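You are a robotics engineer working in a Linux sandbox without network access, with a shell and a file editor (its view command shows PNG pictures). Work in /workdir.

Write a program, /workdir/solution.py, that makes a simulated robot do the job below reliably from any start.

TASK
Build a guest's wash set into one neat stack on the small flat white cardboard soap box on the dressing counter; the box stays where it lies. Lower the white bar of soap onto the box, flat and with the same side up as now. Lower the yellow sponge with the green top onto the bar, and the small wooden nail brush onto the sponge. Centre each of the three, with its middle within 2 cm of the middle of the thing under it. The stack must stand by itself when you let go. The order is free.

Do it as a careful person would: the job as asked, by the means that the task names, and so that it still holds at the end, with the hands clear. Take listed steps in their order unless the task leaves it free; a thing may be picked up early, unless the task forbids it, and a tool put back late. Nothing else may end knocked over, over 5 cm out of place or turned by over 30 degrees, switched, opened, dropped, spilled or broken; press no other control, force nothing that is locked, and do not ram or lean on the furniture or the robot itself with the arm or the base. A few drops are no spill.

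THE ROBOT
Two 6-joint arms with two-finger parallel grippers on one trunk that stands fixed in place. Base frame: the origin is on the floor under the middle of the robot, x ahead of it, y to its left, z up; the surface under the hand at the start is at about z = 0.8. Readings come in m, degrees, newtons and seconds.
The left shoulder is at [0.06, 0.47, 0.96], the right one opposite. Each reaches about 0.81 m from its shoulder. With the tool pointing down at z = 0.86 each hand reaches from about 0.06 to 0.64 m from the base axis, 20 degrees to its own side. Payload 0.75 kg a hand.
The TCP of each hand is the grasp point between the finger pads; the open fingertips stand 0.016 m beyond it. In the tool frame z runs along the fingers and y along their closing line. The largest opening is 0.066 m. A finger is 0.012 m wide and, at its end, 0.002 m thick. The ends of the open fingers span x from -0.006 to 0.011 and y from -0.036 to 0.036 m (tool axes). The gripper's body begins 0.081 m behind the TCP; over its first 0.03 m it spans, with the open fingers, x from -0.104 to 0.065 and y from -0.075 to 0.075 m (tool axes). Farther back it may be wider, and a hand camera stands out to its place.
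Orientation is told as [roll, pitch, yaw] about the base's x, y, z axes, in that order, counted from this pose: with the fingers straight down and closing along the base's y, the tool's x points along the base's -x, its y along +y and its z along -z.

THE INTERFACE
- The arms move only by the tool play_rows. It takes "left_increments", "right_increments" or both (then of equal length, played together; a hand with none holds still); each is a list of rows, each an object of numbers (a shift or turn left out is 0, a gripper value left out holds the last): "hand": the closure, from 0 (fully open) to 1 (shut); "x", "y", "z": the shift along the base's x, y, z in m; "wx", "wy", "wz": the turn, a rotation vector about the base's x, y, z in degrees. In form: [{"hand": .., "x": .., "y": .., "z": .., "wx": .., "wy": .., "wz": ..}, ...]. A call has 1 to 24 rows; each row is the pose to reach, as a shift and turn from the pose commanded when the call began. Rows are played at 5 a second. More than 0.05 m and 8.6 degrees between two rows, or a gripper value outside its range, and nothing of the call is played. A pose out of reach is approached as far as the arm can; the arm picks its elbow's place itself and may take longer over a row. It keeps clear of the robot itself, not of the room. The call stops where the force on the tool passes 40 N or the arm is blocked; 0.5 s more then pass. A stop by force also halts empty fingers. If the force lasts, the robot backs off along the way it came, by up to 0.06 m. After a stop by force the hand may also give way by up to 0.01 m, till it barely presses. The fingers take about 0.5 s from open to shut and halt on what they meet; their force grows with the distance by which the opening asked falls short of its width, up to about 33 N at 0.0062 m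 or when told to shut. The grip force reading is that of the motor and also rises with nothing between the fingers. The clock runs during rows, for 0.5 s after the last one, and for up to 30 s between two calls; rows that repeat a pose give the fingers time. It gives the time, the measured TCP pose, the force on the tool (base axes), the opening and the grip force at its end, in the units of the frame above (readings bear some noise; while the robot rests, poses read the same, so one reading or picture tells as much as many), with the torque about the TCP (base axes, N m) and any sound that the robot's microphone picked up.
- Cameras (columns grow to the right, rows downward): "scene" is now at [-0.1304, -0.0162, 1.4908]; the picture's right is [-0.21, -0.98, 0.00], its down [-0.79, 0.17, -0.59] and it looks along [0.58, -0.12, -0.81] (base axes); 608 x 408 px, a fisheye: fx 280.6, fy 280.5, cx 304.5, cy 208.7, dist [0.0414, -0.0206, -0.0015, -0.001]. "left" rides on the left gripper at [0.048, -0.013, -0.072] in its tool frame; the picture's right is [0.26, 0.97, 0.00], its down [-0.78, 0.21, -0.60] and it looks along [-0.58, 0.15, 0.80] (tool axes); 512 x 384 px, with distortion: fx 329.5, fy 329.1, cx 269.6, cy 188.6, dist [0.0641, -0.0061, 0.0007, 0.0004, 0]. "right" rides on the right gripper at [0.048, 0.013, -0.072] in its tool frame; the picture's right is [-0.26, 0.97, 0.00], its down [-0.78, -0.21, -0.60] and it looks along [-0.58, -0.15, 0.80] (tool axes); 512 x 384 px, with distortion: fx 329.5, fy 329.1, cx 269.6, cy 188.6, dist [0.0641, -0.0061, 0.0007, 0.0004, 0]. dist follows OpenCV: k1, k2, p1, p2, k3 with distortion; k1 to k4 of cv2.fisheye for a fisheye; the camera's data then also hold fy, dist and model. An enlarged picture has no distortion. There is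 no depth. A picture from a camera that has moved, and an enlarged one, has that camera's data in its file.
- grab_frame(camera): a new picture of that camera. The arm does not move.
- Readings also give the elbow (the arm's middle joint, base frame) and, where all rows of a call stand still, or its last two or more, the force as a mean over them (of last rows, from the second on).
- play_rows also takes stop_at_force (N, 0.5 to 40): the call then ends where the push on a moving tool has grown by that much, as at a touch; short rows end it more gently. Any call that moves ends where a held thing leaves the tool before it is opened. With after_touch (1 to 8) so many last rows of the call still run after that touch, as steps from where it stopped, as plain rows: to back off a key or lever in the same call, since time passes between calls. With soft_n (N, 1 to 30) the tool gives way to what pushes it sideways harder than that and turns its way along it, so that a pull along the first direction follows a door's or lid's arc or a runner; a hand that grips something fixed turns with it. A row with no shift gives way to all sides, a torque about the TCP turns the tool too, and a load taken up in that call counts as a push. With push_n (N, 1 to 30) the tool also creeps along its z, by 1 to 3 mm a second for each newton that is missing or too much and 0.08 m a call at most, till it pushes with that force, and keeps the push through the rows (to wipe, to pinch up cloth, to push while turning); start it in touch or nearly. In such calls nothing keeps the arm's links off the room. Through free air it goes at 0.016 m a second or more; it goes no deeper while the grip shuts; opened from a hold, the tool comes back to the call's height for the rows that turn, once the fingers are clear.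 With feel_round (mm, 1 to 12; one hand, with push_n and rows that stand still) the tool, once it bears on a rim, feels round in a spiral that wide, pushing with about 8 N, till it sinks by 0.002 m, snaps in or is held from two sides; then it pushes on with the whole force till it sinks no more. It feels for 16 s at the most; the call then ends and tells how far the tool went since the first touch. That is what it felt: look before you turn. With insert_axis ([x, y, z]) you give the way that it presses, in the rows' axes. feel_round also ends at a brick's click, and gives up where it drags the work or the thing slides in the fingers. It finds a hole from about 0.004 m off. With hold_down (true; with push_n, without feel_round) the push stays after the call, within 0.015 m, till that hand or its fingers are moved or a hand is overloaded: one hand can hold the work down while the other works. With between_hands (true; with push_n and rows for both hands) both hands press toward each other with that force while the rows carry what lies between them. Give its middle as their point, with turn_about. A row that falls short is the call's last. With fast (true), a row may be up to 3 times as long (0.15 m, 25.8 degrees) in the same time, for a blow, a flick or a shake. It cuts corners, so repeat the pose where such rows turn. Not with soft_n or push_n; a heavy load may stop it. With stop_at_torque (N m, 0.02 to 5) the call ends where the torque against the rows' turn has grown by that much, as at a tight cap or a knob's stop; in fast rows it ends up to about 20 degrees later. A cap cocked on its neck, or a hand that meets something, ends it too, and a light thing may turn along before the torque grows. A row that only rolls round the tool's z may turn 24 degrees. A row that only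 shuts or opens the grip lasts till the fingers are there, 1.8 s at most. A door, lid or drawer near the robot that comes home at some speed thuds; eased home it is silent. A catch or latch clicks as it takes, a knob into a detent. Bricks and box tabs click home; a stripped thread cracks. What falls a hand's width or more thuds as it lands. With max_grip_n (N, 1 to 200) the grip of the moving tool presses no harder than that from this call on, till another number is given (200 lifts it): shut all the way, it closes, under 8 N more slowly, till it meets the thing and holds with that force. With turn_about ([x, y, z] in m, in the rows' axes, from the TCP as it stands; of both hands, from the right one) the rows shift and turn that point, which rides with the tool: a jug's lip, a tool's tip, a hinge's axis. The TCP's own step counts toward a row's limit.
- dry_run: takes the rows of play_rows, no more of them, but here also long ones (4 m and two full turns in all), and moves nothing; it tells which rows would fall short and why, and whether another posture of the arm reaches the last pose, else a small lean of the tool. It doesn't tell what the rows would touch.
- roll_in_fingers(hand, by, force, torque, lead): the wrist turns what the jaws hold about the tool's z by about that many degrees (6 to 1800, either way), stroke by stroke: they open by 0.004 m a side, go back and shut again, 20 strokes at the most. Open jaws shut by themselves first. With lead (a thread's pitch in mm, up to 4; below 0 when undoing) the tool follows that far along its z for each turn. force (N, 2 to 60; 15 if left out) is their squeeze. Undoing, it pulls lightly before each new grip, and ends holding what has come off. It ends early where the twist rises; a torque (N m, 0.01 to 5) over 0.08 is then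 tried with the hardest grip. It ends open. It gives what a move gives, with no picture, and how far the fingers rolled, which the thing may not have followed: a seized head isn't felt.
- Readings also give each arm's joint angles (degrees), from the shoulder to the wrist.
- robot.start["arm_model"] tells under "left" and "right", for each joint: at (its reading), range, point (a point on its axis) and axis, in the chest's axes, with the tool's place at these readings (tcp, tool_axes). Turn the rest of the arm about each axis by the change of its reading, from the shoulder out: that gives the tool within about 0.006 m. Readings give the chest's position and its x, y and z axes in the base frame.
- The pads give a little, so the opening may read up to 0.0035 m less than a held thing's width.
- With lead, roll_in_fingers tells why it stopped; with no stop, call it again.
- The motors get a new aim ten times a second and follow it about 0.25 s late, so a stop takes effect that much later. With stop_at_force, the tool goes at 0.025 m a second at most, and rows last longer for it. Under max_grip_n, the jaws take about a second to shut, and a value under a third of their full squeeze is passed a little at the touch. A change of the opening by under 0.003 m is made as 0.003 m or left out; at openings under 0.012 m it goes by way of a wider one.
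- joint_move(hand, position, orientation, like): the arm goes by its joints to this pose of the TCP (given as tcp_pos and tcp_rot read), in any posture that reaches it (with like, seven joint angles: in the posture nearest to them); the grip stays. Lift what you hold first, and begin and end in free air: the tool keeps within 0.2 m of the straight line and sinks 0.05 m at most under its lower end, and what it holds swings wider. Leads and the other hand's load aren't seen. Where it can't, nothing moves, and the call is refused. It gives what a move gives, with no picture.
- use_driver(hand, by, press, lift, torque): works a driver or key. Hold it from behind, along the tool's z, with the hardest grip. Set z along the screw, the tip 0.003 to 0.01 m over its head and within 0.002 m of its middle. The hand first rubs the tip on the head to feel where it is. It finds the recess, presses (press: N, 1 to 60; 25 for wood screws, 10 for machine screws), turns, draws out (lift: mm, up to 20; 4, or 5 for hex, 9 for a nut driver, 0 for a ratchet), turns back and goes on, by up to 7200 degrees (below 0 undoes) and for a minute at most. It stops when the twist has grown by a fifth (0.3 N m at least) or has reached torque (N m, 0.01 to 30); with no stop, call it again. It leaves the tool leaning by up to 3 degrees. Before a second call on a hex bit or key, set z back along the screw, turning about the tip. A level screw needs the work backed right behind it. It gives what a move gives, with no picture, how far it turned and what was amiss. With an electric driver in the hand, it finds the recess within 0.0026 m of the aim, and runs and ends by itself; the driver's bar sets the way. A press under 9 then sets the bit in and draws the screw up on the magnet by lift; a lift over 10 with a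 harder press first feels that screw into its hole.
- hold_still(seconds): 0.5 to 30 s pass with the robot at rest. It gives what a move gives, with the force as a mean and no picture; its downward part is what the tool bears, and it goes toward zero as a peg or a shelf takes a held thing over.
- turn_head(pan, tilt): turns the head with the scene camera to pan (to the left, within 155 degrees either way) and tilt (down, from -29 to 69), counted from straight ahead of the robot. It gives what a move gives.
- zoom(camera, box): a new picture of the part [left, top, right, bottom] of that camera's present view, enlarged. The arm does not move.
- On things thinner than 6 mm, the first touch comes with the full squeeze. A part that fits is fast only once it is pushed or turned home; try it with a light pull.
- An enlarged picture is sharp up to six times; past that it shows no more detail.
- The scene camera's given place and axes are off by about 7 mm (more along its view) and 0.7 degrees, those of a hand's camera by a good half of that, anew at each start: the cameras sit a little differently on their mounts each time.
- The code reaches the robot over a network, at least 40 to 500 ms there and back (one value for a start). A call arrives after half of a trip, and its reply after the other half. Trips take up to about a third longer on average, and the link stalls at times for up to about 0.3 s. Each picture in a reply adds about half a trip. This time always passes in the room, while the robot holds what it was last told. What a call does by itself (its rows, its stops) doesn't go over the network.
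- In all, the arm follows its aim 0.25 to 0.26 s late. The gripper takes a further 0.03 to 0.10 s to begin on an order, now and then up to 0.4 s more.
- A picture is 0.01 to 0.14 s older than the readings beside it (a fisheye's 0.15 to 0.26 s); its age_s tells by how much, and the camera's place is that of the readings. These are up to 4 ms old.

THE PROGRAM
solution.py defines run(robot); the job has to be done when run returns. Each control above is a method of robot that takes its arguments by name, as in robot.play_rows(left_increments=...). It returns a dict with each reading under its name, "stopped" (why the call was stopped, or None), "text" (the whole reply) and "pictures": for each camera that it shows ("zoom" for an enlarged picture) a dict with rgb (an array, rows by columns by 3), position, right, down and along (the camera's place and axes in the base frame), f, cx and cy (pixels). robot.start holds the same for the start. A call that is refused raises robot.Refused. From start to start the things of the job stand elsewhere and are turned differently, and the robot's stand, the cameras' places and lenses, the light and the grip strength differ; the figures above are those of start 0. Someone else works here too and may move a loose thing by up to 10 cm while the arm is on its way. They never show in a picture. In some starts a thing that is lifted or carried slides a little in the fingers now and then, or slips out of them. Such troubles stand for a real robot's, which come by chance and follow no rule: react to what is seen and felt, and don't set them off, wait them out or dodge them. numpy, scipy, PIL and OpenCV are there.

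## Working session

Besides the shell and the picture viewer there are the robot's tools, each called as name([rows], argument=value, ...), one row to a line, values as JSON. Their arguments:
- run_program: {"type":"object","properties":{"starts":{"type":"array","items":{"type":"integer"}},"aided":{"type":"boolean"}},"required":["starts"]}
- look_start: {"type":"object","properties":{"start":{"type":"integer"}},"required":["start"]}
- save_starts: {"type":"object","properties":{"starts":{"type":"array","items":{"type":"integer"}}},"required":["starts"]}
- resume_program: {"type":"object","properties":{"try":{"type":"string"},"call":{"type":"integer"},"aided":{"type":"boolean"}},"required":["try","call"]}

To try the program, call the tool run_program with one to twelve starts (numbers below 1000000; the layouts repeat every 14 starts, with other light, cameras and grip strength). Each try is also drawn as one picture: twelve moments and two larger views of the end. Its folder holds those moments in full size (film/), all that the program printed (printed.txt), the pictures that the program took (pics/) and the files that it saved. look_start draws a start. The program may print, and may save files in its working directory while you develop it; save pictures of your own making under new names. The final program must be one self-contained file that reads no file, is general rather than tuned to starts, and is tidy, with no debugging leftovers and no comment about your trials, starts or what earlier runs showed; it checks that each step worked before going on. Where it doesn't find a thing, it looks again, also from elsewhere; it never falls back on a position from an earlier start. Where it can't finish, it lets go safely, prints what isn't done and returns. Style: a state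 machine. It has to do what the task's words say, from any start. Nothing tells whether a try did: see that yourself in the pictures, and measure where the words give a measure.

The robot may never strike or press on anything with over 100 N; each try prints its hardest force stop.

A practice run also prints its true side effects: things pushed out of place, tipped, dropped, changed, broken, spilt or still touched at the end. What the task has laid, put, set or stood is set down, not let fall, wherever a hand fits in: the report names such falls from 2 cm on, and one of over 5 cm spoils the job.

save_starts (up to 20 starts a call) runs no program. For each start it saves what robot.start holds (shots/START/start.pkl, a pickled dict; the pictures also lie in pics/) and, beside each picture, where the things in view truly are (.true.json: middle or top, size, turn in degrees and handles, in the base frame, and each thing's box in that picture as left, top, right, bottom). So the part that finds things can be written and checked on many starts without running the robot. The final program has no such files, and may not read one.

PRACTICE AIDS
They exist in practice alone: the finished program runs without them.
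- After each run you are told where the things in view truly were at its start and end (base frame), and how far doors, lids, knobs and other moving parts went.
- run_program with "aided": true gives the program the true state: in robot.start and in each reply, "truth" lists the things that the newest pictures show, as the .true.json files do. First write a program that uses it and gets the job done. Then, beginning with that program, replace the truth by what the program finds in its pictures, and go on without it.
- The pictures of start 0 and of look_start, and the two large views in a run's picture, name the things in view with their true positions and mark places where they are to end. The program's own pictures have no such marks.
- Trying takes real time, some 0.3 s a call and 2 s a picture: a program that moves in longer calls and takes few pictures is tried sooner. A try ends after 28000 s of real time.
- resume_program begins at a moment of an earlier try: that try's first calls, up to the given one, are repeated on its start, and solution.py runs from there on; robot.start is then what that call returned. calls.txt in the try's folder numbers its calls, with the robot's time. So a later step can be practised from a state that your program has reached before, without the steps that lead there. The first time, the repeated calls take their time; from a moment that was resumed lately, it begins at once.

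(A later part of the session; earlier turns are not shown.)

run_program(starts=[32,33,34,35,36,37,38,39], aided=true)

```text
start 32: the program ran to its end; ended at 375 s after 310 calls; force stops 0; side effects: none; picture: runs/017_start32/film.png
truly, at the start (base frame, m): bar of soap middle [0.518, 0.018, 0.815], turned 0.0 degrees; soap box middle [0.507, 0.116, 0.817], turned 149.0 degrees; sponge middle [0.467, 0.239, 0.816]; nail brush middle [0.416, -0.106, 0.817], turned 0.0 degrees; silver bangle middle [0.635, -0.135, 0.806], turned -90.0 degrees; dryer switch middle [0.702, 0.171, 0.847], slid to -0.0 (shut 0.0, open 0.014); wide counter drawer middle [0.541, -0.19, 0.685], slid to 0.0 (shut 0.0, open 0.41); gold ring middle [0.67, -0.02, 0.807], turned -90.0 degrees; trinket dish middle [0.67, -0.02, 0.809], turned -90.0 degrees; top middle drawer middle [0.542, 0.28, 0.667], slid to 0.0 (shut 0.0, open 0.41); powder brush middle [0.7, 0.39, 0.873], turned -90.0 degrees; comb middle [0.69, -0.265, 0.802], turned -52.0 degrees
truly, at the end (base frame, m): bar of soap middle [0.508, 0.119, 0.849], turned -21.0 degrees; soap box middle [0.507, 0.116, 0.817], turned 149.0 degrees; sponge middle [0.509, 0.125, 0.879]; nail brush middle [0.514, 0.123, 0.912], turned 158.0 degrees; lid middle [0.675, -0.425, 0.848], turned -80.0 degrees; powder brush middle [0.7, 0.39, 0.873], turned -90.0 degrees; body butter jar middle [0.675, -0.425, 0.825], turned -80.0 degrees; pink hair roller middle [0.67, -0.55, 0.834], turned -90.0 degrees; pink hair roller middle [0.655, -0.615, 0.834], turned -90.0 degrees
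truly, parts that move: dryer switch slides from 0 (shut) to 14 (open) mm: -0 at the start, -0 to -0 on the way, -0 at the end; wide counter drawer slides from 0 (shut) to 410 (open) mm: 0 at the start, 0 to 0 on the way, 0 at the end; top middle drawer slides from 0 (shut) to 410 (open) mm: 0 at the start, 0 to 0 on the way, 0 at the end; cleaner start key slides from 0 (shut) to 2 (open) mm: -0 at the start, -0 to -0 on the way, -0 at the end; jewelry cleaner lid turns from 0 (shut) to 104 (open) degrees: -0 at the start, -0 to -0 on the way, -0 at the end; second middle drawer slides from 0 (shut) to 410 (open) mm: 0 at the start, 0 to 0 on the way, 0 at the end; toothbrush button slides from 0 (shut) to 2 (open) mm: -0 at the start, -0 to -0 on the way, -0 at the end
APPROACH: the soap has moved
The stack stands. soap(-0,3,32,y10,t0) sponge(-1,6,30,y-5,t+4) brush(5,-0,33,y4,t8)

start 33: the program ran to its end; ended at 536 s after 362 calls; force stops 0; side effects: none; picture: runs/017_start33/film.png
truly, at the start (base frame, m): bar of soap middle [0.437, -0.055, 0.815], turned 0.0 degrees; soap box middle [0.497, 0.147, 0.817], turned 102.0 degrees; sponge middle [0.361, 0.099, 0.816]; nail brush middle [0.368, 0.029, 0.817], turned 0.0 degrees; silver bangle middle [0.585, -0.135, 0.806], turned -90.0 degrees; dryer switch middle [0.652, 0.171, 0.847], slid to -0.0 (shut 0.0, open 0.014); gold ring middle [0.62, -0.02, 0.807], turned -90.0 degrees; trinket dish middle [0.62, -0.02, 0.809], turned -90.0 degrees; wide counter drawer middle [0.491, -0.19, 0.685], slid to 0.0 (shut 0.0, open 0.41); powder brush middle [0.65, 0.39, 0.873], turned -90.0 degrees; top middle drawer middle [0.492, 0.28, 0.667], slid to 0.0 (shut 0.0, open 0.41); comb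 middle [0.64, -0.265, 0.802], turned -52.0 degrees; plum hair dryer middle [0.687, 0.227, 0.833], turned -90.0 degrees
truly, at the end (base frame, m): bar of soap middle [0.497, 0.146, 0.849], turned 103.0 degrees; soap box middle [0.497, 0.147, 0.817], turned 102.0 degrees; sponge middle [0.361, 0.099, 0.816]; nail brush middle [0.368, 0.029, 0.817], turned 0.0 degrees; lid middle [0.625, -0.425, 0.848], turned -80.0 degrees; powder brush middle [0.65, 0.39, 0.873], turned -90.0 degrees; body butter jar middle [0.625, -0.425, 0.825], turned -80.0 degrees; pink hair roller middle [0.62, -0.55, 0.834], turned -90.0 degrees; pink hair roller middle [0.605, -0.615, 0.834], turned -90.0 degrees; toothbrush head middle [0.714, -0.395, 0.992], turned -90.0 degrees; top middle drawer middle [0.492, 0.28, 0.667], slid to 0.0 (shut 0.0, open 0.41); comb middle [0.64, -0.265, 0.802], turned -52.0 degrees; electric toothbrush middle [0.715, -0.395, 0.884], turned -90.0 degrees
truly, parts that move: dryer switch slides from 0 (shut) to 14 (open) mm: -0 at the start, -0 to -0 on the way, -0 at the end; wide counter drawer slides from 0 (shut) to 410 (open) mm: 0 at the start, 0 to 0 on the way, 0 at the end; top middle drawer slides from 0 (shut) to 410 (open) mm: 0 at the start, 0 to 0 on the way, 0 at the end; cleaner start key slides from 0 (shut) to 2 (open) mm: -0 at the start, -0 to -0 on the way, -0 at the end; jewelry cleaner lid turns from 0 (shut) to 104 (open) degrees: -0 at the start, -0 to -0 on the way, -0 at the end
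AIM: the box is not where it was
APPROACH: the soap is not where it was
APPROACH: the soap is not where it was
AIM: the box is not where it was
APPROACH: the soap is not where it was
AIM: the box is not where it was
AIM: the box is not where it was
AIM: the box is not where it was
AIM: the box is not where it was
AIM: the box is not where it was
AIM: the box is not where it was
AIM: the box is not where it was
AIM: the box is not where it was
Not done: soap, sponge, brush soap(-1,0,32,y1,t0)

start 34: the program ran to its end; ended at 489 s after 363 calls; force stops 0; side effects: none; picture: runs/017_start34/film.png
truly, at the start (base frame, m): bar of soap middle [0.448, -0.116, 0.815], turned 0.0 degrees; soap box middle [0.478, 0.097, 0.817], turned 5.0 degrees; sponge middle [0.358, 0.15, 0.816]; nail brush middle [0.34, -0.056, 0.817], turned 0.0 degrees; silver bangle middle [0.585, -0.135, 0.806], turned -90.0 degrees; wide counter drawer middle [0.491, -0.19, 0.685], slid to 0.0 (shut 0.0, open 0.41); gold ring middle [0.62, -0.02, 0.807], turned -90.0 degrees; trinket dish middle [0.62, -0.02, 0.809], turned -90.0 degrees; dryer switch middle [0.652, 0.171, 0.847], slid to -0.0 (shut 0.0, open 0.014); comb middle [0.64, -0.265, 0.802], turned -52.0 degrees; top middle drawer middle [0.492, 0.28, 0.667], slid to 0.0 (shut 0.0, open 0.41); powder brush middle [0.65, 0.39, 0.873], turned -90.0 degrees
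truly, at the end (base frame, m): bar of soap middle [0.477, 0.095, 0.849], turned -175.0 degrees; soap box middle [0.478, 0.097, 0.817], turned 5.0 degrees; sponge middle [0.482, 0.098, 0.88]; nail brush middle [0.479, 0.105, 0.913], turned -5.0 degrees; powder brush middle [0.65, 0.39, 0.873], turned -90.0 degrees; lid middle [0.625, -0.425, 0.848], turned -80.0 degrees; body butter jar middle [0.625, -0.425, 0.825], turned -80.0 degrees; pink hair roller middle [0.62, -0.55, 0.834], turned -90.0 degrees; toothbrush head middle [0.714, -0.395, 0.992], turned -90.0 degrees; pink hair roller middle [0.605, -0.615, 0.834], turned -90.0 degrees; top middle drawer middle [0.492, 0.28, 0.667], slid to 0.0 (shut 0.0, open 0.41); comb middle [0.64, -0.265, 0.802], turned -52.0 degrees
truly, parts that move: wide counter drawer slides from 0 (shut) to 410 (open) mm: 0 at the start, 0 to 0 on the way, 0 at the end; dryer switch slides from 0 (shut) to 14 (open) mm: -0 at the start, -0 to -0 on the way, -0 at the end; top middle drawer slides from 0 (shut) to 410 (open) mm: 0 at the start, 0 to 0 on the way, 0 at the end; cleaner start key slides from 0 (shut) to 2 (open) mm: -0 at the start, -0 to -0 on the way, -0 at the end; jewelry cleaner lid turns from 0 (shut) to 104 (open) degrees: -0 at the start, -0 to -0 on the way, -0 at the end
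CARRY: a move was stopped: stopped in row 6 (right hand): the held thing left the tool; the commanded pose is now the measured one
GRASP: the sponge is not in the fingers
The stack stands. soap(1,2,32,y0,t0) sponge(-5,-3,31,y-11,t+0) brush(2,-7,33,y1,t1)

start 35: the program ran to its end; ended at 405 s after 255 calls; force stops 0; side effects: none; picture: runs/017_start35/film.png
truly, at the start (base frame, m): bar of soap middle [0.498, 0.005, 0.815], turned 0.0 degrees; soap box middle [0.416, 0.115, 0.817], turned 166.0 degrees; sponge middle [0.429, 0.208, 0.816]; nail brush middle [0.321, 0.028, 0.817], turned 0.0 degrees; silver bangle middle [0.585, -0.135, 0.806], turned -90.0 degrees; gold ring middle [0.62, -0.02, 0.807], turned -90.0 degrees; trinket dish middle [0.62, -0.02, 0.809], turned -90.0 degrees; powder brush middle [0.65, 0.39, 0.873], turned -90.0 degrees; dryer switch middle [0.652, 0.171, 0.847], slid to -0.0 (shut 0.0, open 0.014); wide counter drawer middle [0.491, -0.19, 0.685], slid to 0.0 (shut 0.0, open 0.41); top middle drawer middle [0.492, 0.28, 0.667], slid to 0.0 (shut 0.0, open 0.41); comb middle [0.64, -0.265, 0.802], turned -52.0 degrees; plum hair dryer middle [0.687, 0.227, 0.833], turned -90.0 degrees; cleaner start key middle [0.757, -0.17, 0.902], slid to -0.0 (shut 0.0, open 0.002)
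truly, at the end (base frame, m): bar of soap middle [0.417, 0.116, 0.849], turned -14.0 degrees; soap box middle [0.416, 0.115, 0.817], turned 166.0 degrees; sponge middle [0.415, 0.12, 0.88]; nail brush middle [0.412, 0.131, 0.911], turned -16.0 degrees; lid middle [0.625, -0.425, 0.848], turned -80.0 degrees; powder brush middle [0.65, 0.39, 0.873], turned -90.0 degrees; body butter jar middle [0.625, -0.425, 0.825], turned -80.0 degrees; pink hair roller middle [0.62, -0.55, 0.834], turned -90.0 degrees; pink hair roller middle [0.605, -0.615, 0.834], turned -90.0 degrees; toothbrush head middle [0.714, -0.395, 0.992], turned -90.0 degrees; toothbrush button middle [0.7, -0.395, 0.904], slid to -0.0 (shut 0.0, open 0.002); top middle drawer middle [0.492, 0.28, 0.667], slid to 0.0 (shut 0.0, open 0.41); comb middle [0.64, -0.265, 0.802], turned -52.0 degrees; electric toothbrush middle [0.715, -0.395, 0.884], turned -90.0 degrees
truly, parts that move: dryer switch slides from 0 (shut) to 14 (open) mm: -0 at the start, -0 to -0 on the way, -0 at the end; wide counter drawer slides from 0 (shut) to 410 (open) mm: 0 at the start, 0 to 0 on the way, 0 at the end; top middle drawer slides from 0 (shut) to 410 (open) mm: 0 at the start, 0 to 0 on the way, 0 at the end; cleaner start key slides from 0 (shut) to 2 (open) mm: -0 at the start, -0 to -0 on the way, -0 at the end; toothbrush button slides from 0 (shut) to 2 (open) mm: -0 at the start, -0 to -0 on the way, -0 at the end; jewelry cleaner lid turns from 0 (shut) to 104 (open) degrees: -0 at the start, -0 to -0 on the way, -0 at the end; second middle drawer slides from 0 (shut) to 410 (open) mm: 0 at the start, 0 to 0 on the way, 0 at the end
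APPROACH: the brush has moved
The stack stands. soap(1,1,32,y0,t0) sponge(-3,3,31,y3,t+4) brush(-6,10,31,y-5,t11)

start 36: the program ran to its end; ended at 621 s after 535 calls; force stops 1, the hardest at 40 N; side effects: none; picture: runs/017_start36/film.png
truly, at the start (base frame, m): bar of soap middle [0.493, -0.02, 0.815], turned 0.0 degrees; soap box middle [0.5, 0.11, 0.817], turned -90.0 degrees; sponge middle [0.409, 0.195, 0.816]; nail brush middle [0.331, -0.007, 0.817], turned 0.0 degrees; pink hair roller middle [0.605, -0.615, 0.834], turned -90.0 degrees; pink hair roller middle [0.62, -0.55, 0.834], turned -90.0 degrees; top right drawer middle [0.492, -0.65, 0.668], slid to 0.0 (shut 0.0, open 0.41); dryer switch middle [0.652, 0.171, 0.847], slid to -0.0 (shut 0.0, open 0.014); hand mirror middle [0.642, -0.75, 0.806], turned -48.0 degrees; powder brush middle [0.65, 0.39, 0.873], turned -90.0 degrees; lid middle [0.625, -0.425, 0.848], turned -80.0 degrees; top middle drawer middle [0.492, 0.28, 0.667], slid to 0.0 (shut 0.0, open 0.41); body butter jar middle [0.625, -0.425, 0.825], turned -80.0 degrees; roller heater switch middle [0.735, -0.674, 0.862], slid to 0.0 (shut 0.0, open 0.018); gold ring middle [0.62, -0.02, 0.807], turned -90.0 degrees; trinket dish middle [0.62, -0.02, 0.809], turned -90.0 degrees
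truly, at the end (base frame, m): bar of soap middle [0.499, 0.109, 0.849], turned 91.0 degrees; soap box middle [0.5, 0.11, 0.817], turned -90.0 degrees; sponge middle [0.498, 0.107, 0.88]; nail brush middle [0.487, 0.108, 0.911], turned -99.0 degrees; lid middle [0.625, -0.425, 0.848], turned -80.0 degrees; powder brush middle [0.65, 0.39, 0.873], turned -90.0 degrees; body butter jar middle [0.625, -0.425, 0.825], turned -80.0 degrees; pink hair roller middle [0.62, -0.55, 0.834], turned -90.0 degrees; pink hair roller middle [0.605, -0.615, 0.834], turned -90.0 degrees; toothbrush head middle [0.714, -0.395, 0.992], turned -90.0 degrees; comb middle [0.64, -0.265, 0.802], turned -52.0 degrees; top middle drawer middle [0.492, 0.28, 0.667], slid to 0.0 (shut 0.0, open 0.41); electric toothbrush middle [0.715, -0.395, 0.884], turned -90.0 degrees
truly, parts that move: top right drawer slides from 0 (shut) to 410 (open) mm: 0 at the start, 0 to 0 on the way, 0 at the end; dryer switch slides from 0 (shut) to 14 (open) mm: -0 at the start, -0 to -0 on the way, -0 at the end; top middle drawer slides from 0 (shut) to 410 (open) mm: 0 at the start, 0 to 0 on the way, 0 at the end; roller heater switch slides from 0 (shut) to 18 (open) mm: 0 at the start, 0 to 0 on the way, 0 at the end; toothbrush button slides from 0 (shut) to 2 (open) mm: -0 at the start, -0 to -0 on the way, -0 at the end; wide counter drawer slides from 0 (shut) to 410 (open) mm: 0 at the start, 0 to 0 on the way, 0 at the end; cleaner start key slides from 0 (shut) to 2 (open) mm: -0 at the start, -0 to -0 on the way, -0 at the end; jewelry cleaner lid turns from 0 (shut) to 104 (open) degrees: -0 at the start, -0 to -0 on the way, -0 at the end
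GRASP: the sponge is not in the fingers
APPROACH: a move was stopped: stopped in row 2 (left hand): the force on the tool passed its limit at 40 N (the readings are from after the stop); the commanded
CARRY: a move was stopped: stopped in row 10 (left hand): the held thing left the tool; the commanded pose is now the measured one
GRASP: the sponge is not in the fingers
The stack stands. soap(-1,1,32,y1,t0) sponge(-2,1,31,y-10,t+5) brush(1,11,31,y-0,t11)

start 37: the program ran to its end; ended at 344 s after 278 calls; force stops 0; side effects: none; picture: runs/017_start37/film.png
truly, at the start (base frame, m): bar of soap middle [0.486, -0.106, 0.815], turned 0.0 degrees; soap box middle [0.412, 0.07, 0.817], turned -169.0 degrees; sponge middle [0.39, 0.291, 0.816]; nail brush middle [0.361, 0.175, 0.817], turned 0.0 degrees; pink hair roller middle [0.605, -0.565, 0.834], turned -90.0 degrees; pink hair roller middle [0.62, -0.5, 0.834], turned -90.0 degrees; top right drawer middle [0.492, -0.6, 0.668], slid to 0.0 (shut 0.0, open 0.41); powder brush middle [0.65, 0.44, 0.873], turned -90.0 degrees; hand mirror middle [0.642, -0.7, 0.806], turned -48.0 degrees; dryer switch middle [0.652, 0.221, 0.847], slid to -0.0 (shut 0.0, open 0.014); roller heater switch middle [0.735, -0.624, 0.862], slid to 0.0 (shut 0.0, open 0.018); lid middle [0.625, -0.375, 0.848], turned -80.0 degrees; top middle drawer middle [0.492, 0.33, 0.667], slid to 0.0 (shut 0.0, open 0.41); body butter jar middle [0.625, -0.375, 0.825], turned -80.0 degrees; plum hair dryer middle [0.687, 0.277, 0.833], turned -90.0 degrees; pink hair roller middle [0.791, -0.632, 0.864], turned -90.0 degrees
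truly, at the end (base frame, m): bar of soap middle [0.412, 0.067, 0.849], turned -168.0 degrees; soap box middle [0.412, 0.07, 0.817], turned -169.0 degrees; sponge middle [0.411, 0.068, 0.88]; nail brush middle [0.409, 0.073, 0.913], turned 9.0 degrees; lid middle [0.625, -0.375, 0.848], turned -80.0 degrees; powder brush middle [0.65, 0.44, 0.873], turned -90.0 degrees; pink hair roller middle [0.62, -0.5, 0.834], turned -90.0 degrees; body butter jar middle [0.625, -0.375, 0.825], turned -80.0 degrees; pink hair roller middle [0.605, -0.565, 0.834], turned -90.0 degrees; top middle drawer middle [0.492, 0.33, 0.667], slid to 0.0 (shut 0.0, open 0.41); toothbrush head middle [0.714, -0.345, 0.992], turned -90.0 degrees; toothbrush button middle [0.7, -0.345, 0.904], slid to -0.0 (shut 0.0, open 0.002); dryer switch middle [0.652, 0.221, 0.847], slid to -0.0 (shut 0.0, open 0.014)
truly, parts that move: top right drawer slides from 0 (shut) to 410 (open) mm: 0 at the start, 0 to 0 on the way, 0 at the end; dryer switch slides from 0 (shut) to 14 (open) mm: -0 at the start, -0 to -0 on the way, -0 at the end; roller heater switch slides from 0 (shut) to 18 (open) mm: 0 at the start, 0 to 0 on the way, 0 at the end; top middle drawer slides from 0 (shut) to 410 (open) mm: 0 at the start, 0 to 0 on the way, 0 at the end; toothbrush button slides from 0 (shut) to 2 (open) mm: -0 at the start, -0 to -0 on the way, -0 at the end; wide counter drawer slides from 0 (shut) to 410 (open) mm: 0 at the start, 0 to 0 on the way, 0 at the end; cleaner start key slides from 0 (shut) to 2 (open) mm: -0 at the start, -0 to -0 on the way, -0 at the end; jewelry cleaner lid turns from 0 (shut) to 104 (open) degrees: -0 at the start, -0 to -0 on the way, -0 at the end
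The stack stands. soap(1,3,32,y1,t0) sponge(1,-1,31,y-3,t+0) brush(1,-5,33,y0,t1)

start 38: the program ran to its end; ended at 552 s after 439 calls; force stops 0; side effects: none; picture: runs/017_start38/film.png
truly, at the start (base frame, m): bar of soap middle [0.493, -0.039, 0.815], turned 0.0 degrees; soap box middle [0.359, 0.114, 0.817], turned 176.0 degrees; sponge middle [0.391, 0.261, 0.816]; nail brush middle [0.343, -0.051, 0.817], turned 0.0 degrees; powder brush middle [0.65, 0.39, 0.873], turned -90.0 degrees; silver bangle middle [0.585, -0.135, 0.806], turned -90.0 degrees; plum hair dryer middle [0.687, 0.227, 0.833], turned -90.0 degrees; top middle drawer middle [0.492, 0.28, 0.667], slid to 0.0 (shut 0.0, open 0.41); gold ring middle [0.62, -0.02, 0.807], turned -90.0 degrees; trinket dish middle [0.62, -0.02, 0.809], turned -90.0 degrees; wide counter drawer middle [0.491, -0.19, 0.685], slid to 0.0 (shut 0.0, open 0.41); comb middle [0.64, -0.265, 0.802], turned -52.0 degrees; measuring jug middle [0.76, 0.58, 0.872], turned -160.0 degrees; cleaner start key middle [0.757, -0.17, 0.902], slid to -0.0 (shut 0.0, open 0.002)
truly, at the end (base frame, m): bar of soap middle [0.36, 0.113, 0.849], turned 176.0 degrees; soap box middle [0.359, 0.114, 0.817], turned 176.0 degrees; sponge middle [0.364, 0.116, 0.88]; nail brush middle [0.361, 0.115, 0.913], turned -4.0 degrees; lid middle [0.625, -0.425, 0.848], turned -80.0 degrees; powder brush middle [0.65, 0.39, 0.873], turned -90.0 degrees; body butter jar middle [0.625, -0.425, 0.825], turned -80.0 degrees; pink hair roller middle [0.62, -0.55, 0.834], turned -90.0 degrees; pink hair roller middle [0.605, -0.615, 0.834], turned -90.0 degrees; toothbrush head middle [0.714, -0.395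, 0.992], turned -90.0 degrees; top middle drawer middle [0.492, 0.28, 0.667], slid to 0.0 (shut 0.0, open 0.41); comb middle [0.64, -0.265, 0.802], turned -52.0 degrees; electric toothbrush middle [0.715, -0.395, 0.884], turned -90.0 degrees
truly, parts that move: top middle drawer slides from 0 (shut) to 410 (open) mm: 0 at the start, 0 to 0 on the way, 0 at the end; wide counter drawer slides from 0 (shut) to 410 (open) mm: 0 at the start, 0 to 0 on the way, 0 at the end; cleaner start key slides from 0 (shut) to 2 (open) mm: -0 at the start, -0 to -0 on the way, -0 at the end; dryer switch slides from 0 (shut) to 14 (open) mm: -0 at the start, -0 to -0 on the way, -0 at the end; jewelry cleaner lid turns from 0 (shut) to 104 (open) degrees: -0 at the start, -0 to -0 on the way, -0 at the end; second middle drawer slides from 0 (shut) to 410 (open) mm: 0 at the start, 0 to 0 on the way, 0 at the end
APPROACH: the soap has moved
The stack stands. soap(-1,1,32,y0,t0) sponge(-4,-3,31,y-1,t+0) brush(3,1,33,y1,t1)

start 39: the program ran to its end; ended at 372 s after 266 calls; force stops 0; side effects: none; picture: runs/017_start39/film.png
truly, at the start (base frame, m): bar of soap middle [0.399, -0.025, 0.815], turned 0.0 degrees; soap box middle [0.465, 0.119, 0.817], turned 172.0 degrees; sponge middle [0.353, 0.139, 0.816]; nail brush middle [0.475, 0.047, 0.817], turned 0.0 degrees; dryer switch middle [0.652, 0.221, 0.847], slid to -0.0 (shut 0.0, open 0.014); silver bangle middle [0.585, -0.085, 0.806], turned -90.0 degrees; powder brush middle [0.65, 0.44, 0.873], turned -90.0 degrees; wide counter drawer middle [0.491, -0.14, 0.685], slid to 0.0 (shut 0.0, open 0.41); gold ring middle [0.62, 0.03, 0.807], turned -90.0 degrees; trinket dish middle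 [0.62, 0.03, 0.809], turned -90.0 degrees; top middle drawer middle [0.492, 0.33, 0.667], slid to 0.0 (shut 0.0, open 0.41)
truly, at the end (base frame, m): bar of soap middle [0.467, 0.12, 0.849], turned -9.0 degrees; soap box middle [0.465, 0.119, 0.817], turned 172.0 degrees; sponge middle [0.474, 0.13, 0.878]; nail brush middle [0.473, 0.127, 0.912], turned 170.0 degrees; lid middle [0.625, -0.375, 0.848], turned -80.0 degrees; powder brush middle [0.65, 0.44, 0.873], turned -90.0 degrees; pink hair roller middle [0.62, -0.5, 0.834], turned -90.0 degrees; body butter jar middle [0.625, -0.375, 0.825], turned -80.0 degrees; pink hair roller middle [0.605, -0.565, 0.834], turned -90.0 degrees; top middle drawer middle [0.492, 0.33, 0.667], slid to 0.0 (shut 0.0, open 0.41); toothbrush head middle [0.714, -0.345, 0.992], turned -90.0 degrees; toothbrush button middle [0.7, -0.345, 0.904], slid to -0.0 (shut 0.0, open 0.002); dryer switch middle [0.652, 0.221, 0.847], slid to -0.0 (shut 0.0, open 0.014)
truly, parts that move: dryer switch slides from 0 (shut) to 14 (open) mm: -0 at the start, -0 to -0 on the way, -0 at the end; wide counter drawer slides from 0 (shut) to 410 (open) mm: 0 at the start, 0 to 0 on the way, 0 at the end; top middle drawer slides from 0 (shut) to 410 (open) mm: 0 at the start, 0 to 0 on the way, 0 at the end; toothbrush button slides from 0 (shut) to 2 (open) mm: -0 at the start, -0 to -0 on the way, -0 at the end; cleaner start key slides from 0 (shut) to 2 (open) mm: -0 at the start, -0 to -0 on the way, -0 at the end; jewelry cleaner lid turns from 0 (shut) to 104 (open) degrees: -0 at the start, -0 to -0 on the way, -0 at the end; second middle drawer slides from 0 (shut) to 410 (open) mm: 0 at the start, 0 to 0 on the way, 0 at the end
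The stack stands. soap(2,1,32,y-1,t0) sponge(5,11,29,y2,t+5) brush(-1,-3,34,y-3,t10)
```

```bash
cd /workdir && ls && wc -l src/*.py && cat mk.sh && cat src/p1_base.py src/p2_vision.py
```

```text
_all.py
col.py
data.py
debug.py
dev.py
ed.py
err.pkl
exp1.py
exp10.py
exp2.py
exp3.py
exp4.py
exp5.py
exp6.py
exp7.py
exp8.py
exp9.py
items.pkl
lib0.py
lib1.py
mk.sh
pics
rp.py
runs
shots
sm.py
soapA.pkl
soapB.pkl
soapC.pkl
solution.py
src
src_v1
start0
t1.py
t_aim.py
t_err.py
t_finger.py
t_ink.py
t_ink2.py
t_joint.py
t_plan.py
t_shape.py
t_shape2.py
t_soap.py
t_survey.py
t_sv.py
tl.py
tr.py
v
vw.py
  123 src/p1_base.py
  193 src/p2_vision.py
  186 src/p3_survey.py
  208 src/p4_plan.py
  268 src/p5_arm.py
  254 src/p6_job.py
 1232 total
#!/bin/bash
cd /workdir; cat src/p*.py > solution.py; [ "$1" = final ] || cat debug.py >> solution.py; python -c "import solution"
"""Stack a bar of soap, a sponge and a nail brush on a soap box with two arms.

The head camera surveys the counter, a planner picks the next move (straight onto the stack, or by
way of a free spot where one arm cannot reach both ends), and the hand camera steers each grasp
and measures each target. A new survey after every move checks the outcome.
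"""
from collections import Counter
from copy import copy
from dataclasses import dataclass, replace
from enum import Enum, auto
from itertools import chain, product, starmap

import cv2
import numpy as np
from scipy.linalg import block_diag
from scipy.ndimage import gaussian_filter1d, map_coordinates, maximum_filter1d, minimum_filter, minimum_filter1d
from scipy.spatial.transform import Rotation

COUNTER_Z = 0.8
LAYERS = ("box", "soap", "sponge", "brush")
UP = np.array([0.0, 0.0, 1.0])


# ---------------------------------------------------------------------------------- geometry

def turn(vector):
    """Rotation matrix of a rotation vector in degrees."""
    return cv2.Rodrigues(np.radians(np.asarray(vector, float)))[0]


def turn_vector(matrix):
    return Rotation.from_matrix(matrix).as_rotvec(degrees=True)


def attitude(yaw, lean=0.0, roll=0.0):
    """The tool's axes; with no angles the fingers point down and close along the base's y."""
    angles = np.stack(np.broadcast_arrays(roll, lean, yaw), axis=-1)
    return Rotation.from_euler("xyz", angles, degrees=True).as_matrix() * [-1, 1, -1]


def angles_of(axes):
    """The yaw, lean and roll of the tool's axes."""
    return Rotation.from_matrix(axes * [-1, 1, -1]).as_euler("xyz", degrees=True)[::-1]


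def compose(outer, inner):
    """Chain two frames, each a pair of axes and origin."""
    return outer[0] @ inner[0], outer[0] @ inner[1] + outer[1]


def inverse(frame):
    return frame[0].T, -frame[0].T @ frame[1]


def raised(frame, height):
    return frame[0], frame[1] + UP * height


def wrap(angle, period=360.0):
    return (angle + period / 2) % period - period / 2


def ramp(value, low, high):
    """0 at low, 1 at high, straight between."""
    return np.clip((value - low) / (high - low), 0.0, 1.0)


def rounded_solid(length, width, corner, profile):
    """Vertices of a convex solid: rounded rectangles at the (height, inset) pairs of profile."""
    vertices = []
    for (height, inset), quarter, step in product(profile, range(4), range(7)):
        radius = max(corner - inset, 0.0)
        angle, diagonal = np.radians(90 * quarter + 15 * step), np.radians(90 * quarter + 45)
        vertices.append([
            np.sign(np.cos(diagonal)) * (length / 2 - inset - radius) + radius * np.cos(angle),
            np.sign(np.sin(diagonal)) * (width / 2 - inset - radius) + radius * np.sin(angle),
            height])
    return np.array(vertices)


@dataclass(frozen=True)
class Shape:
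    """A thing's size and outline; its frame lies in the middle of its underside, x lengthwise."""
    size: tuple
    colour: str
    vertices: np.ndarray


SHAPES = {
    "box": Shape((0.092, 0.062, 0.034), "carton", rounded_solid(
        0.092, 0.061, 0.007, [(0.0, 0.0025), (0.004, 0.0), (0.031, 0.0), (0.034, 0.0025)])),
    "soap": Shape((0.087, 0.057, 0.030), "white", rounded_solid(
        0.087, 0.055, 0.023, [(0.015 + 0.015 * np.sin(a), 0.011 * (1 - np.cos(a)))
                               for a in np.radians(np.arange(-90, 91, 15))])),
    "sponge": Shape((0.096, 0.066, 0.032), "sponge", rounded_solid(
        0.096, 0.0655, 0.0075, [(0.0, 0.0015), (0.003, 0.0), (0.029, 0.0), (0.032, 0.0015)])),
    "brush": Shape((0.095, 0.036, 0.034), "wood", rounded_solid(
        0.095, 0.036, 0.012, [(0.010, 0.0025), (0.014, 0.0), (0.030, 0.0), (0.034, 0.0025)])),
}


@dataclass(frozen=True)
class Spot:
    """Where a thing lies flat: the middle of its underside and its heading in degrees."""
    x: float
    y: float
    z: float
    yaw: float

    @property
    def point(self):
        return np.array([self.x, self.y, self.z])

    @property
    def frame(self):
        return turn(UP * self.yaw), self.point

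    def moved(self, dx, dy, dyaw=0.0):
        return Spot(self.x + dx, self.y + dy, self.z, wrap(self.yaw + dyaw))

    def distance(self, other):
        return float(np.hypot(self.x - other.x, self.y - other.y))


# ------------------------------------------------------------------------------------ vision

class View:
    """A picture with its camera, and maps of how well each pixel fits each thing's colour."""

    def __init__(self, picture, offset=0.0, counter=None):
        self.picture = picture
        self.position = np.asarray(picture["position"], float) + offset
        self.axes = np.array([picture[axis] for axis in ("right", "down", "along")], float)
        self.rgb = cv2.GaussianBlur(picture["rgb"].astype(np.float32), (0, 0), 0.9)
        self.height, self.width = self.rgb.shape[:2]
        self.hidden = np.zeros((self.height, self.width), np.uint8)
        self.pixels_per_m = picture["f"] * abs(self.axes[2, 2]) / (self.position[2] - COUNTER_Z)
        self._classify(counter)

    def _classify(self, counter):
        """Colours count relative to the counter's, which takes out the light's cast."""
        log = np.log(self.rgb + 4)
        tones = np.dstack([log[..., 0] - log[..., 1], log[..., 2] - log[..., 1], log.mean(2)])
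        samples = tones[::4, ::4].reshape(-1, 3)
        samples = samples[samples[:, 2] > np.percentile(samples[:, 2], 90) - 0.8]
        share = 30 if counter is None else 5
        counter = np.median(samples, axis=0) if counter is None else counter
        for _ in range(3):
            near = np.linalg.norm(samples[:, :2] - counter[:2], axis=1)
            counter = np.median(samples[near <= max(0.05, np.percentile(near, share))], axis=0)
        self.counter = counter
        red, blue, light = np.moveaxis(tones - counter, 2, 0)
        lit = ramp(light, -1.0, -0.7)
        white = ramp(blue - red, 0.04, 0.12) * ramp(red, -0.2, -0.14) * ramp(blue, 0.34, 0.26) * lit
        green = ramp(red, -0.2, -0.4) * ramp(blue, 0.0, -0.1)
        yellow = ramp(blue + red, -0.2, -0.4) * ramp(blue, -0.25, -0.4)
        wood = ramp(red - blue, 0.13, 0.27) * ramp(red, 0.03, 0.09) * ramp(red, 0.45, 0.35) * lit
        self.tones = red, blue, light
        self.maps = {
            "white": white,
            "sponge": np.maximum(green, yellow),
            "wood": wood * (1 - yellow),
            "dark": ramp(light, -0.8, -1.2) * (1 - green),
            "counter": ramp(np.hypot(red, blue), 0.1, 0.06) * ramp(light, -0.7, -0.5)}
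        lettering = cv2.getStructuringElement(cv2.MORPH_ELLIPSE, (int(0.005 * self.pixels_per_m) * 2 + 1,) * 2)
        self.maps["carton"] = cv2.morphologyEx(white, cv2.MORPH_CLOSE, lettering)
        ink = ramp(cv2.morphologyEx(light, cv2.MORPH_BLACKHAT, lettering), 0.1, 0.25)
        self.maps["print"] = cv2.dilate(ink, lettering)

    def shifted(self, motion):
        """The same picture with its camera moved by a frame."""
        twin = copy(self)
        twin.position, twin.axes = motion[0] @ self.position + motion[1], self.axes @ motion[0].T
        return twin

    def project(self, points):
        local = (points - self.position) @ self.axes.T
        flat = local[..., :2] / np.maximum(local[..., 2:], 0.005)
        radius = np.maximum(np.linalg.norm(flat, axis=-1, keepdims=True), 1e-9)
        picture = self.picture
        if picture.get("model") == "fisheye":
            angle = np.arctan(radius)
            flat = flat * angle * np.polyval([*picture["dist"][::-1], 1], angle ** 2) / radius
        elif picture.get("model") == "radial":
            k1, k2 = picture["dist"][:2]
            flat = flat * np.polyval([k2, k1, 1], np.minimum(radius, 1.5) ** 2)
        return flat * [picture["f"], picture.get("fy", picture["f"])] + [picture["cx"], picture["cy"]]

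    def outline(self, vertices, frame, count=90):
        """Points of a convex solid, in its own frame, evenly spread along its outline."""
        pixels = self.project(vertices @ frame[0].T + frame[1])
        loop = cv2.convexHull(pixels.astype(np.float32), returnPoints=False).ravel()
        loop = np.append(loop, loop[0])
        arc = np.append(0, np.cumsum(np.linalg.norm(np.diff(vertices[loop], axis=0), axis=1)))
        steps = (np.arange(count) + 0.5) * arc[-1] / count
        return np.column_stack([np.interp(steps, arc, vertices[loop, axis]) for axis in range(3)])

    def silhouette(self, vertices, frame):
        mask = np.zeros((self.height, self.width), np.uint8)
        hull = cv2.convexHull(self.project(vertices @ frame[0].T + frame[1]).astype(np.float32))
        return cv2.fillConvexPoly(mask, np.int32(hull * 8), 1, shift=3)

    def sample(self, image, pixels, outside=0.0):
        return map_coordinates(image, [pixels[..., 1], pixels[..., 0]], output=np.float32, order=1, cval=outside)


def find_edges(view, colour, pixels, blocked, backdrop, span):
    """Seek along an outline's normals for a sharp edge with the colour inside and not outside.

    Against the backdrop, which has that colour too, any sharp edge counts. Gives the normals, the
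    distance to the edge along each, its strength, and which were in sight.
    """
    tangents = np.roll(pixels, -1, axis=0) - np.roll(pixels, 1, axis=0)
    normals = tangents[:, ::-1] * [1, -1] / (np.linalg.norm(tangents, axis=1, keepdims=True) + 1e-9)
    normals *= np.sign(np.sum(normals * (pixels - pixels.mean(axis=0))))
    rim = int(np.clip(np.median(np.linalg.norm(np.diff(pixels, axis=0), axis=1)) * 1.5, 3, 14))
    steps = np.arange(-span - rim - 2, span + 6.01, 0.5)
    lines = pixels[:, None] + steps[:, None] * normals[:, None]
    clear = view.sample(blocked, lines, outside=1.0) < 0.01
    usable = minimum_filter1d(clear, 13, axis=1) & (np.abs(steps) <= span)
    share = gaussian_filter1d(view.sample(view.maps[colour], lines), 2, axis=1)
    inside = maximum_filter1d(share, 2 * rim + 1, axis=1, origin=rim)
    outside = np.roll(share * (1 - view.sample(backdrop, lines)), -6, axis=1)
    gate = np.maximum(inside - outside, 0) * usable
    colours = np.stack([view.sample(view.rgb[..., channel], lines) for channel in range(3)])
    contrast = np.linalg.norm(gaussian_filter1d(np.log(colours + 30), 1.5, axis=2, order=1), axis=0)
    merit = gate * np.sqrt(contrast) * (1 - 0.4 * (steps / span) ** 2)
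    best = np.argmax(merit, axis=1)
    strength = (gate * ramp(contrast, 0.003, 0.012))[np.arange(len(pixels)), best]
    peak = (contrast * (np.abs(steps - steps[best][:, None]) <= 2)) ** 4 + 1e-20
    return normals, peak @ steps / peak.sum(axis=1), strength, usable[:, np.argmin(np.abs(steps))]


def fit(view, shapes, frames_of, mean, information, spans, start=None):
    """Move solids until their outlines lie on the picture's edges, seeking within each span in turn.

    frames_of turns the parameters into a frame for each solid; mean and information are the prior.
    Gives the parameters, their information matrix and the support for each solid.
    """
    values = np.array(mean if start is None else start, float)
    probes = np.diag(0.02 / np.sqrt(np.diag(information)))
    for span in spans:
        frames = frames_of(values)
        probed = [frames_of(values + probe) for probe in probes]
        masks = {name: view.silhouette(shapes[name].vertices, frame) for name, frame in frames.items()}
        rows, misses, weights, support = [], [], [], {}
        for name, frame in frames.items():
            points = view.outline(shapes[name].vertices, frame)
            pixels = view.project(points @ frame[0].T + frame[1])
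            normals, miss, strength, in_sight = find_edges(
                view, shapes[name].colour, pixels, *surroundings(view, name, frames, masks, span), span)
            shifts = [view.project(points @ moved[name][0].T + moved[name][1]) - pixels for moved in probed]
            rows.append(np.einsum("knc,nc->nk", shifts, normals) / np.diag(probes))
            misses.append(miss)
            weights.append(ramp(strength, 0.15, 0.5))
            on_edge = in_sight & (strength > 0.2) & (np.abs(miss) < 2.5)
            support[name] = Support(in_sight.mean(), on_edge.sum() / max(in_sight.sum(), 1))
        rows, misses, weights = np.vstack(rows), np.concatenate(misses), np.concatenate(weights)
        change, scale = np.zeros(len(values)), max(0.8, span / 4)
        for softness in (4, 2, 1, 1):
            trust = weights / (1 + ((misses - rows @ change) / (softness * scale)) ** 2) / (3 * scale) ** 2
            posterior = information + rows.T @ (rows * trust[:, None])
            change = np.linalg.solve(posterior, rows.T @ (trust * misses) + information @ (mean - values))
        values = values + change
    return values, posterior, support


def surroundings(view, name, frames, masks, span):
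    """The pixels in which a solid's outline cannot be seen, and those with its own colour behind it.

    The soap's faint rim against the white box counts only in the last, fine steps of a fit, and
    the box's rim close beside it not at all.
    """
    blocked, backdrop, point = view.hidden.copy(), np.zeros_like(view.hidden), frames[name][1]
    margin = np.ones((int(0.005 * view.pixels_per_m) * 2 + 1,) * 2)
    for other in frames.keys() - {name}:
        other_point = frames[other][1]
        if abs(other_point[2] - point[2]) > 0.02:
            in_front = other_point[2] > point[2]
        else:
            in_front = np.linalg.norm(other_point - view.position) < np.linalg.norm(point - view.position)
        alike, fine = {name, other} == {"soap", "box"}, span < 0.004 * view.pixels_per_m
        if alike and fine and in_front:
            blocked |= cv2.dilate(masks[other], margin)
        elif alike and fine:
            backdrop |= cv2.dilate(masks[other], margin)
        elif alike or in_front:
            blocked |= masks[other]
    return blocked, backdrop


def lettering(view, frame):
    """Where the lettering on the soap's top lies off its middle, in its frame; None if none shows."""
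    cell = 0.0004
    points = np.stack(np.broadcast_arrays(np.arange(-0.032, 0.032, cell)[:, None],
                                          np.arange(-0.014, 0.014, cell), 0.0), axis=-1)
    pixels = view.project((points + UP * SHAPES["soap"].size[2]) @ frame[0].T + frame[1])
    clear = minimum_filter(view.sample(view.hidden, pixels, outside=1.0) < 0.01, 9)
    ink = cv2.morphologyEx(view.sample(view.tones[2], pixels), cv2.MORPH_BLACKHAT, np.ones((9, 9)))
    ink = ramp(ink, 0.035, 0.06) * clear
    if ink.sum() * cell ** 2 < 2e-5:
        return None
    return np.average(points.reshape(-1, 3), axis=0, weights=ink.ravel()) * [clear.mean() > 0.9, 1, 0]


@dataclass(frozen=True)
class Support:
    """The share of an outline that is in sight, and the share of that which lies on edges."""
    in_sight: float
    confirmed: float


def confirmed(support):
    """The share of all outlines in sight that lies on edges; little in sight counts for less."""
    return sum(share.in_sight * share.confirmed for share in support.values()) / max(
        sum(share.in_sight for share in support.values()), 0.35)
```

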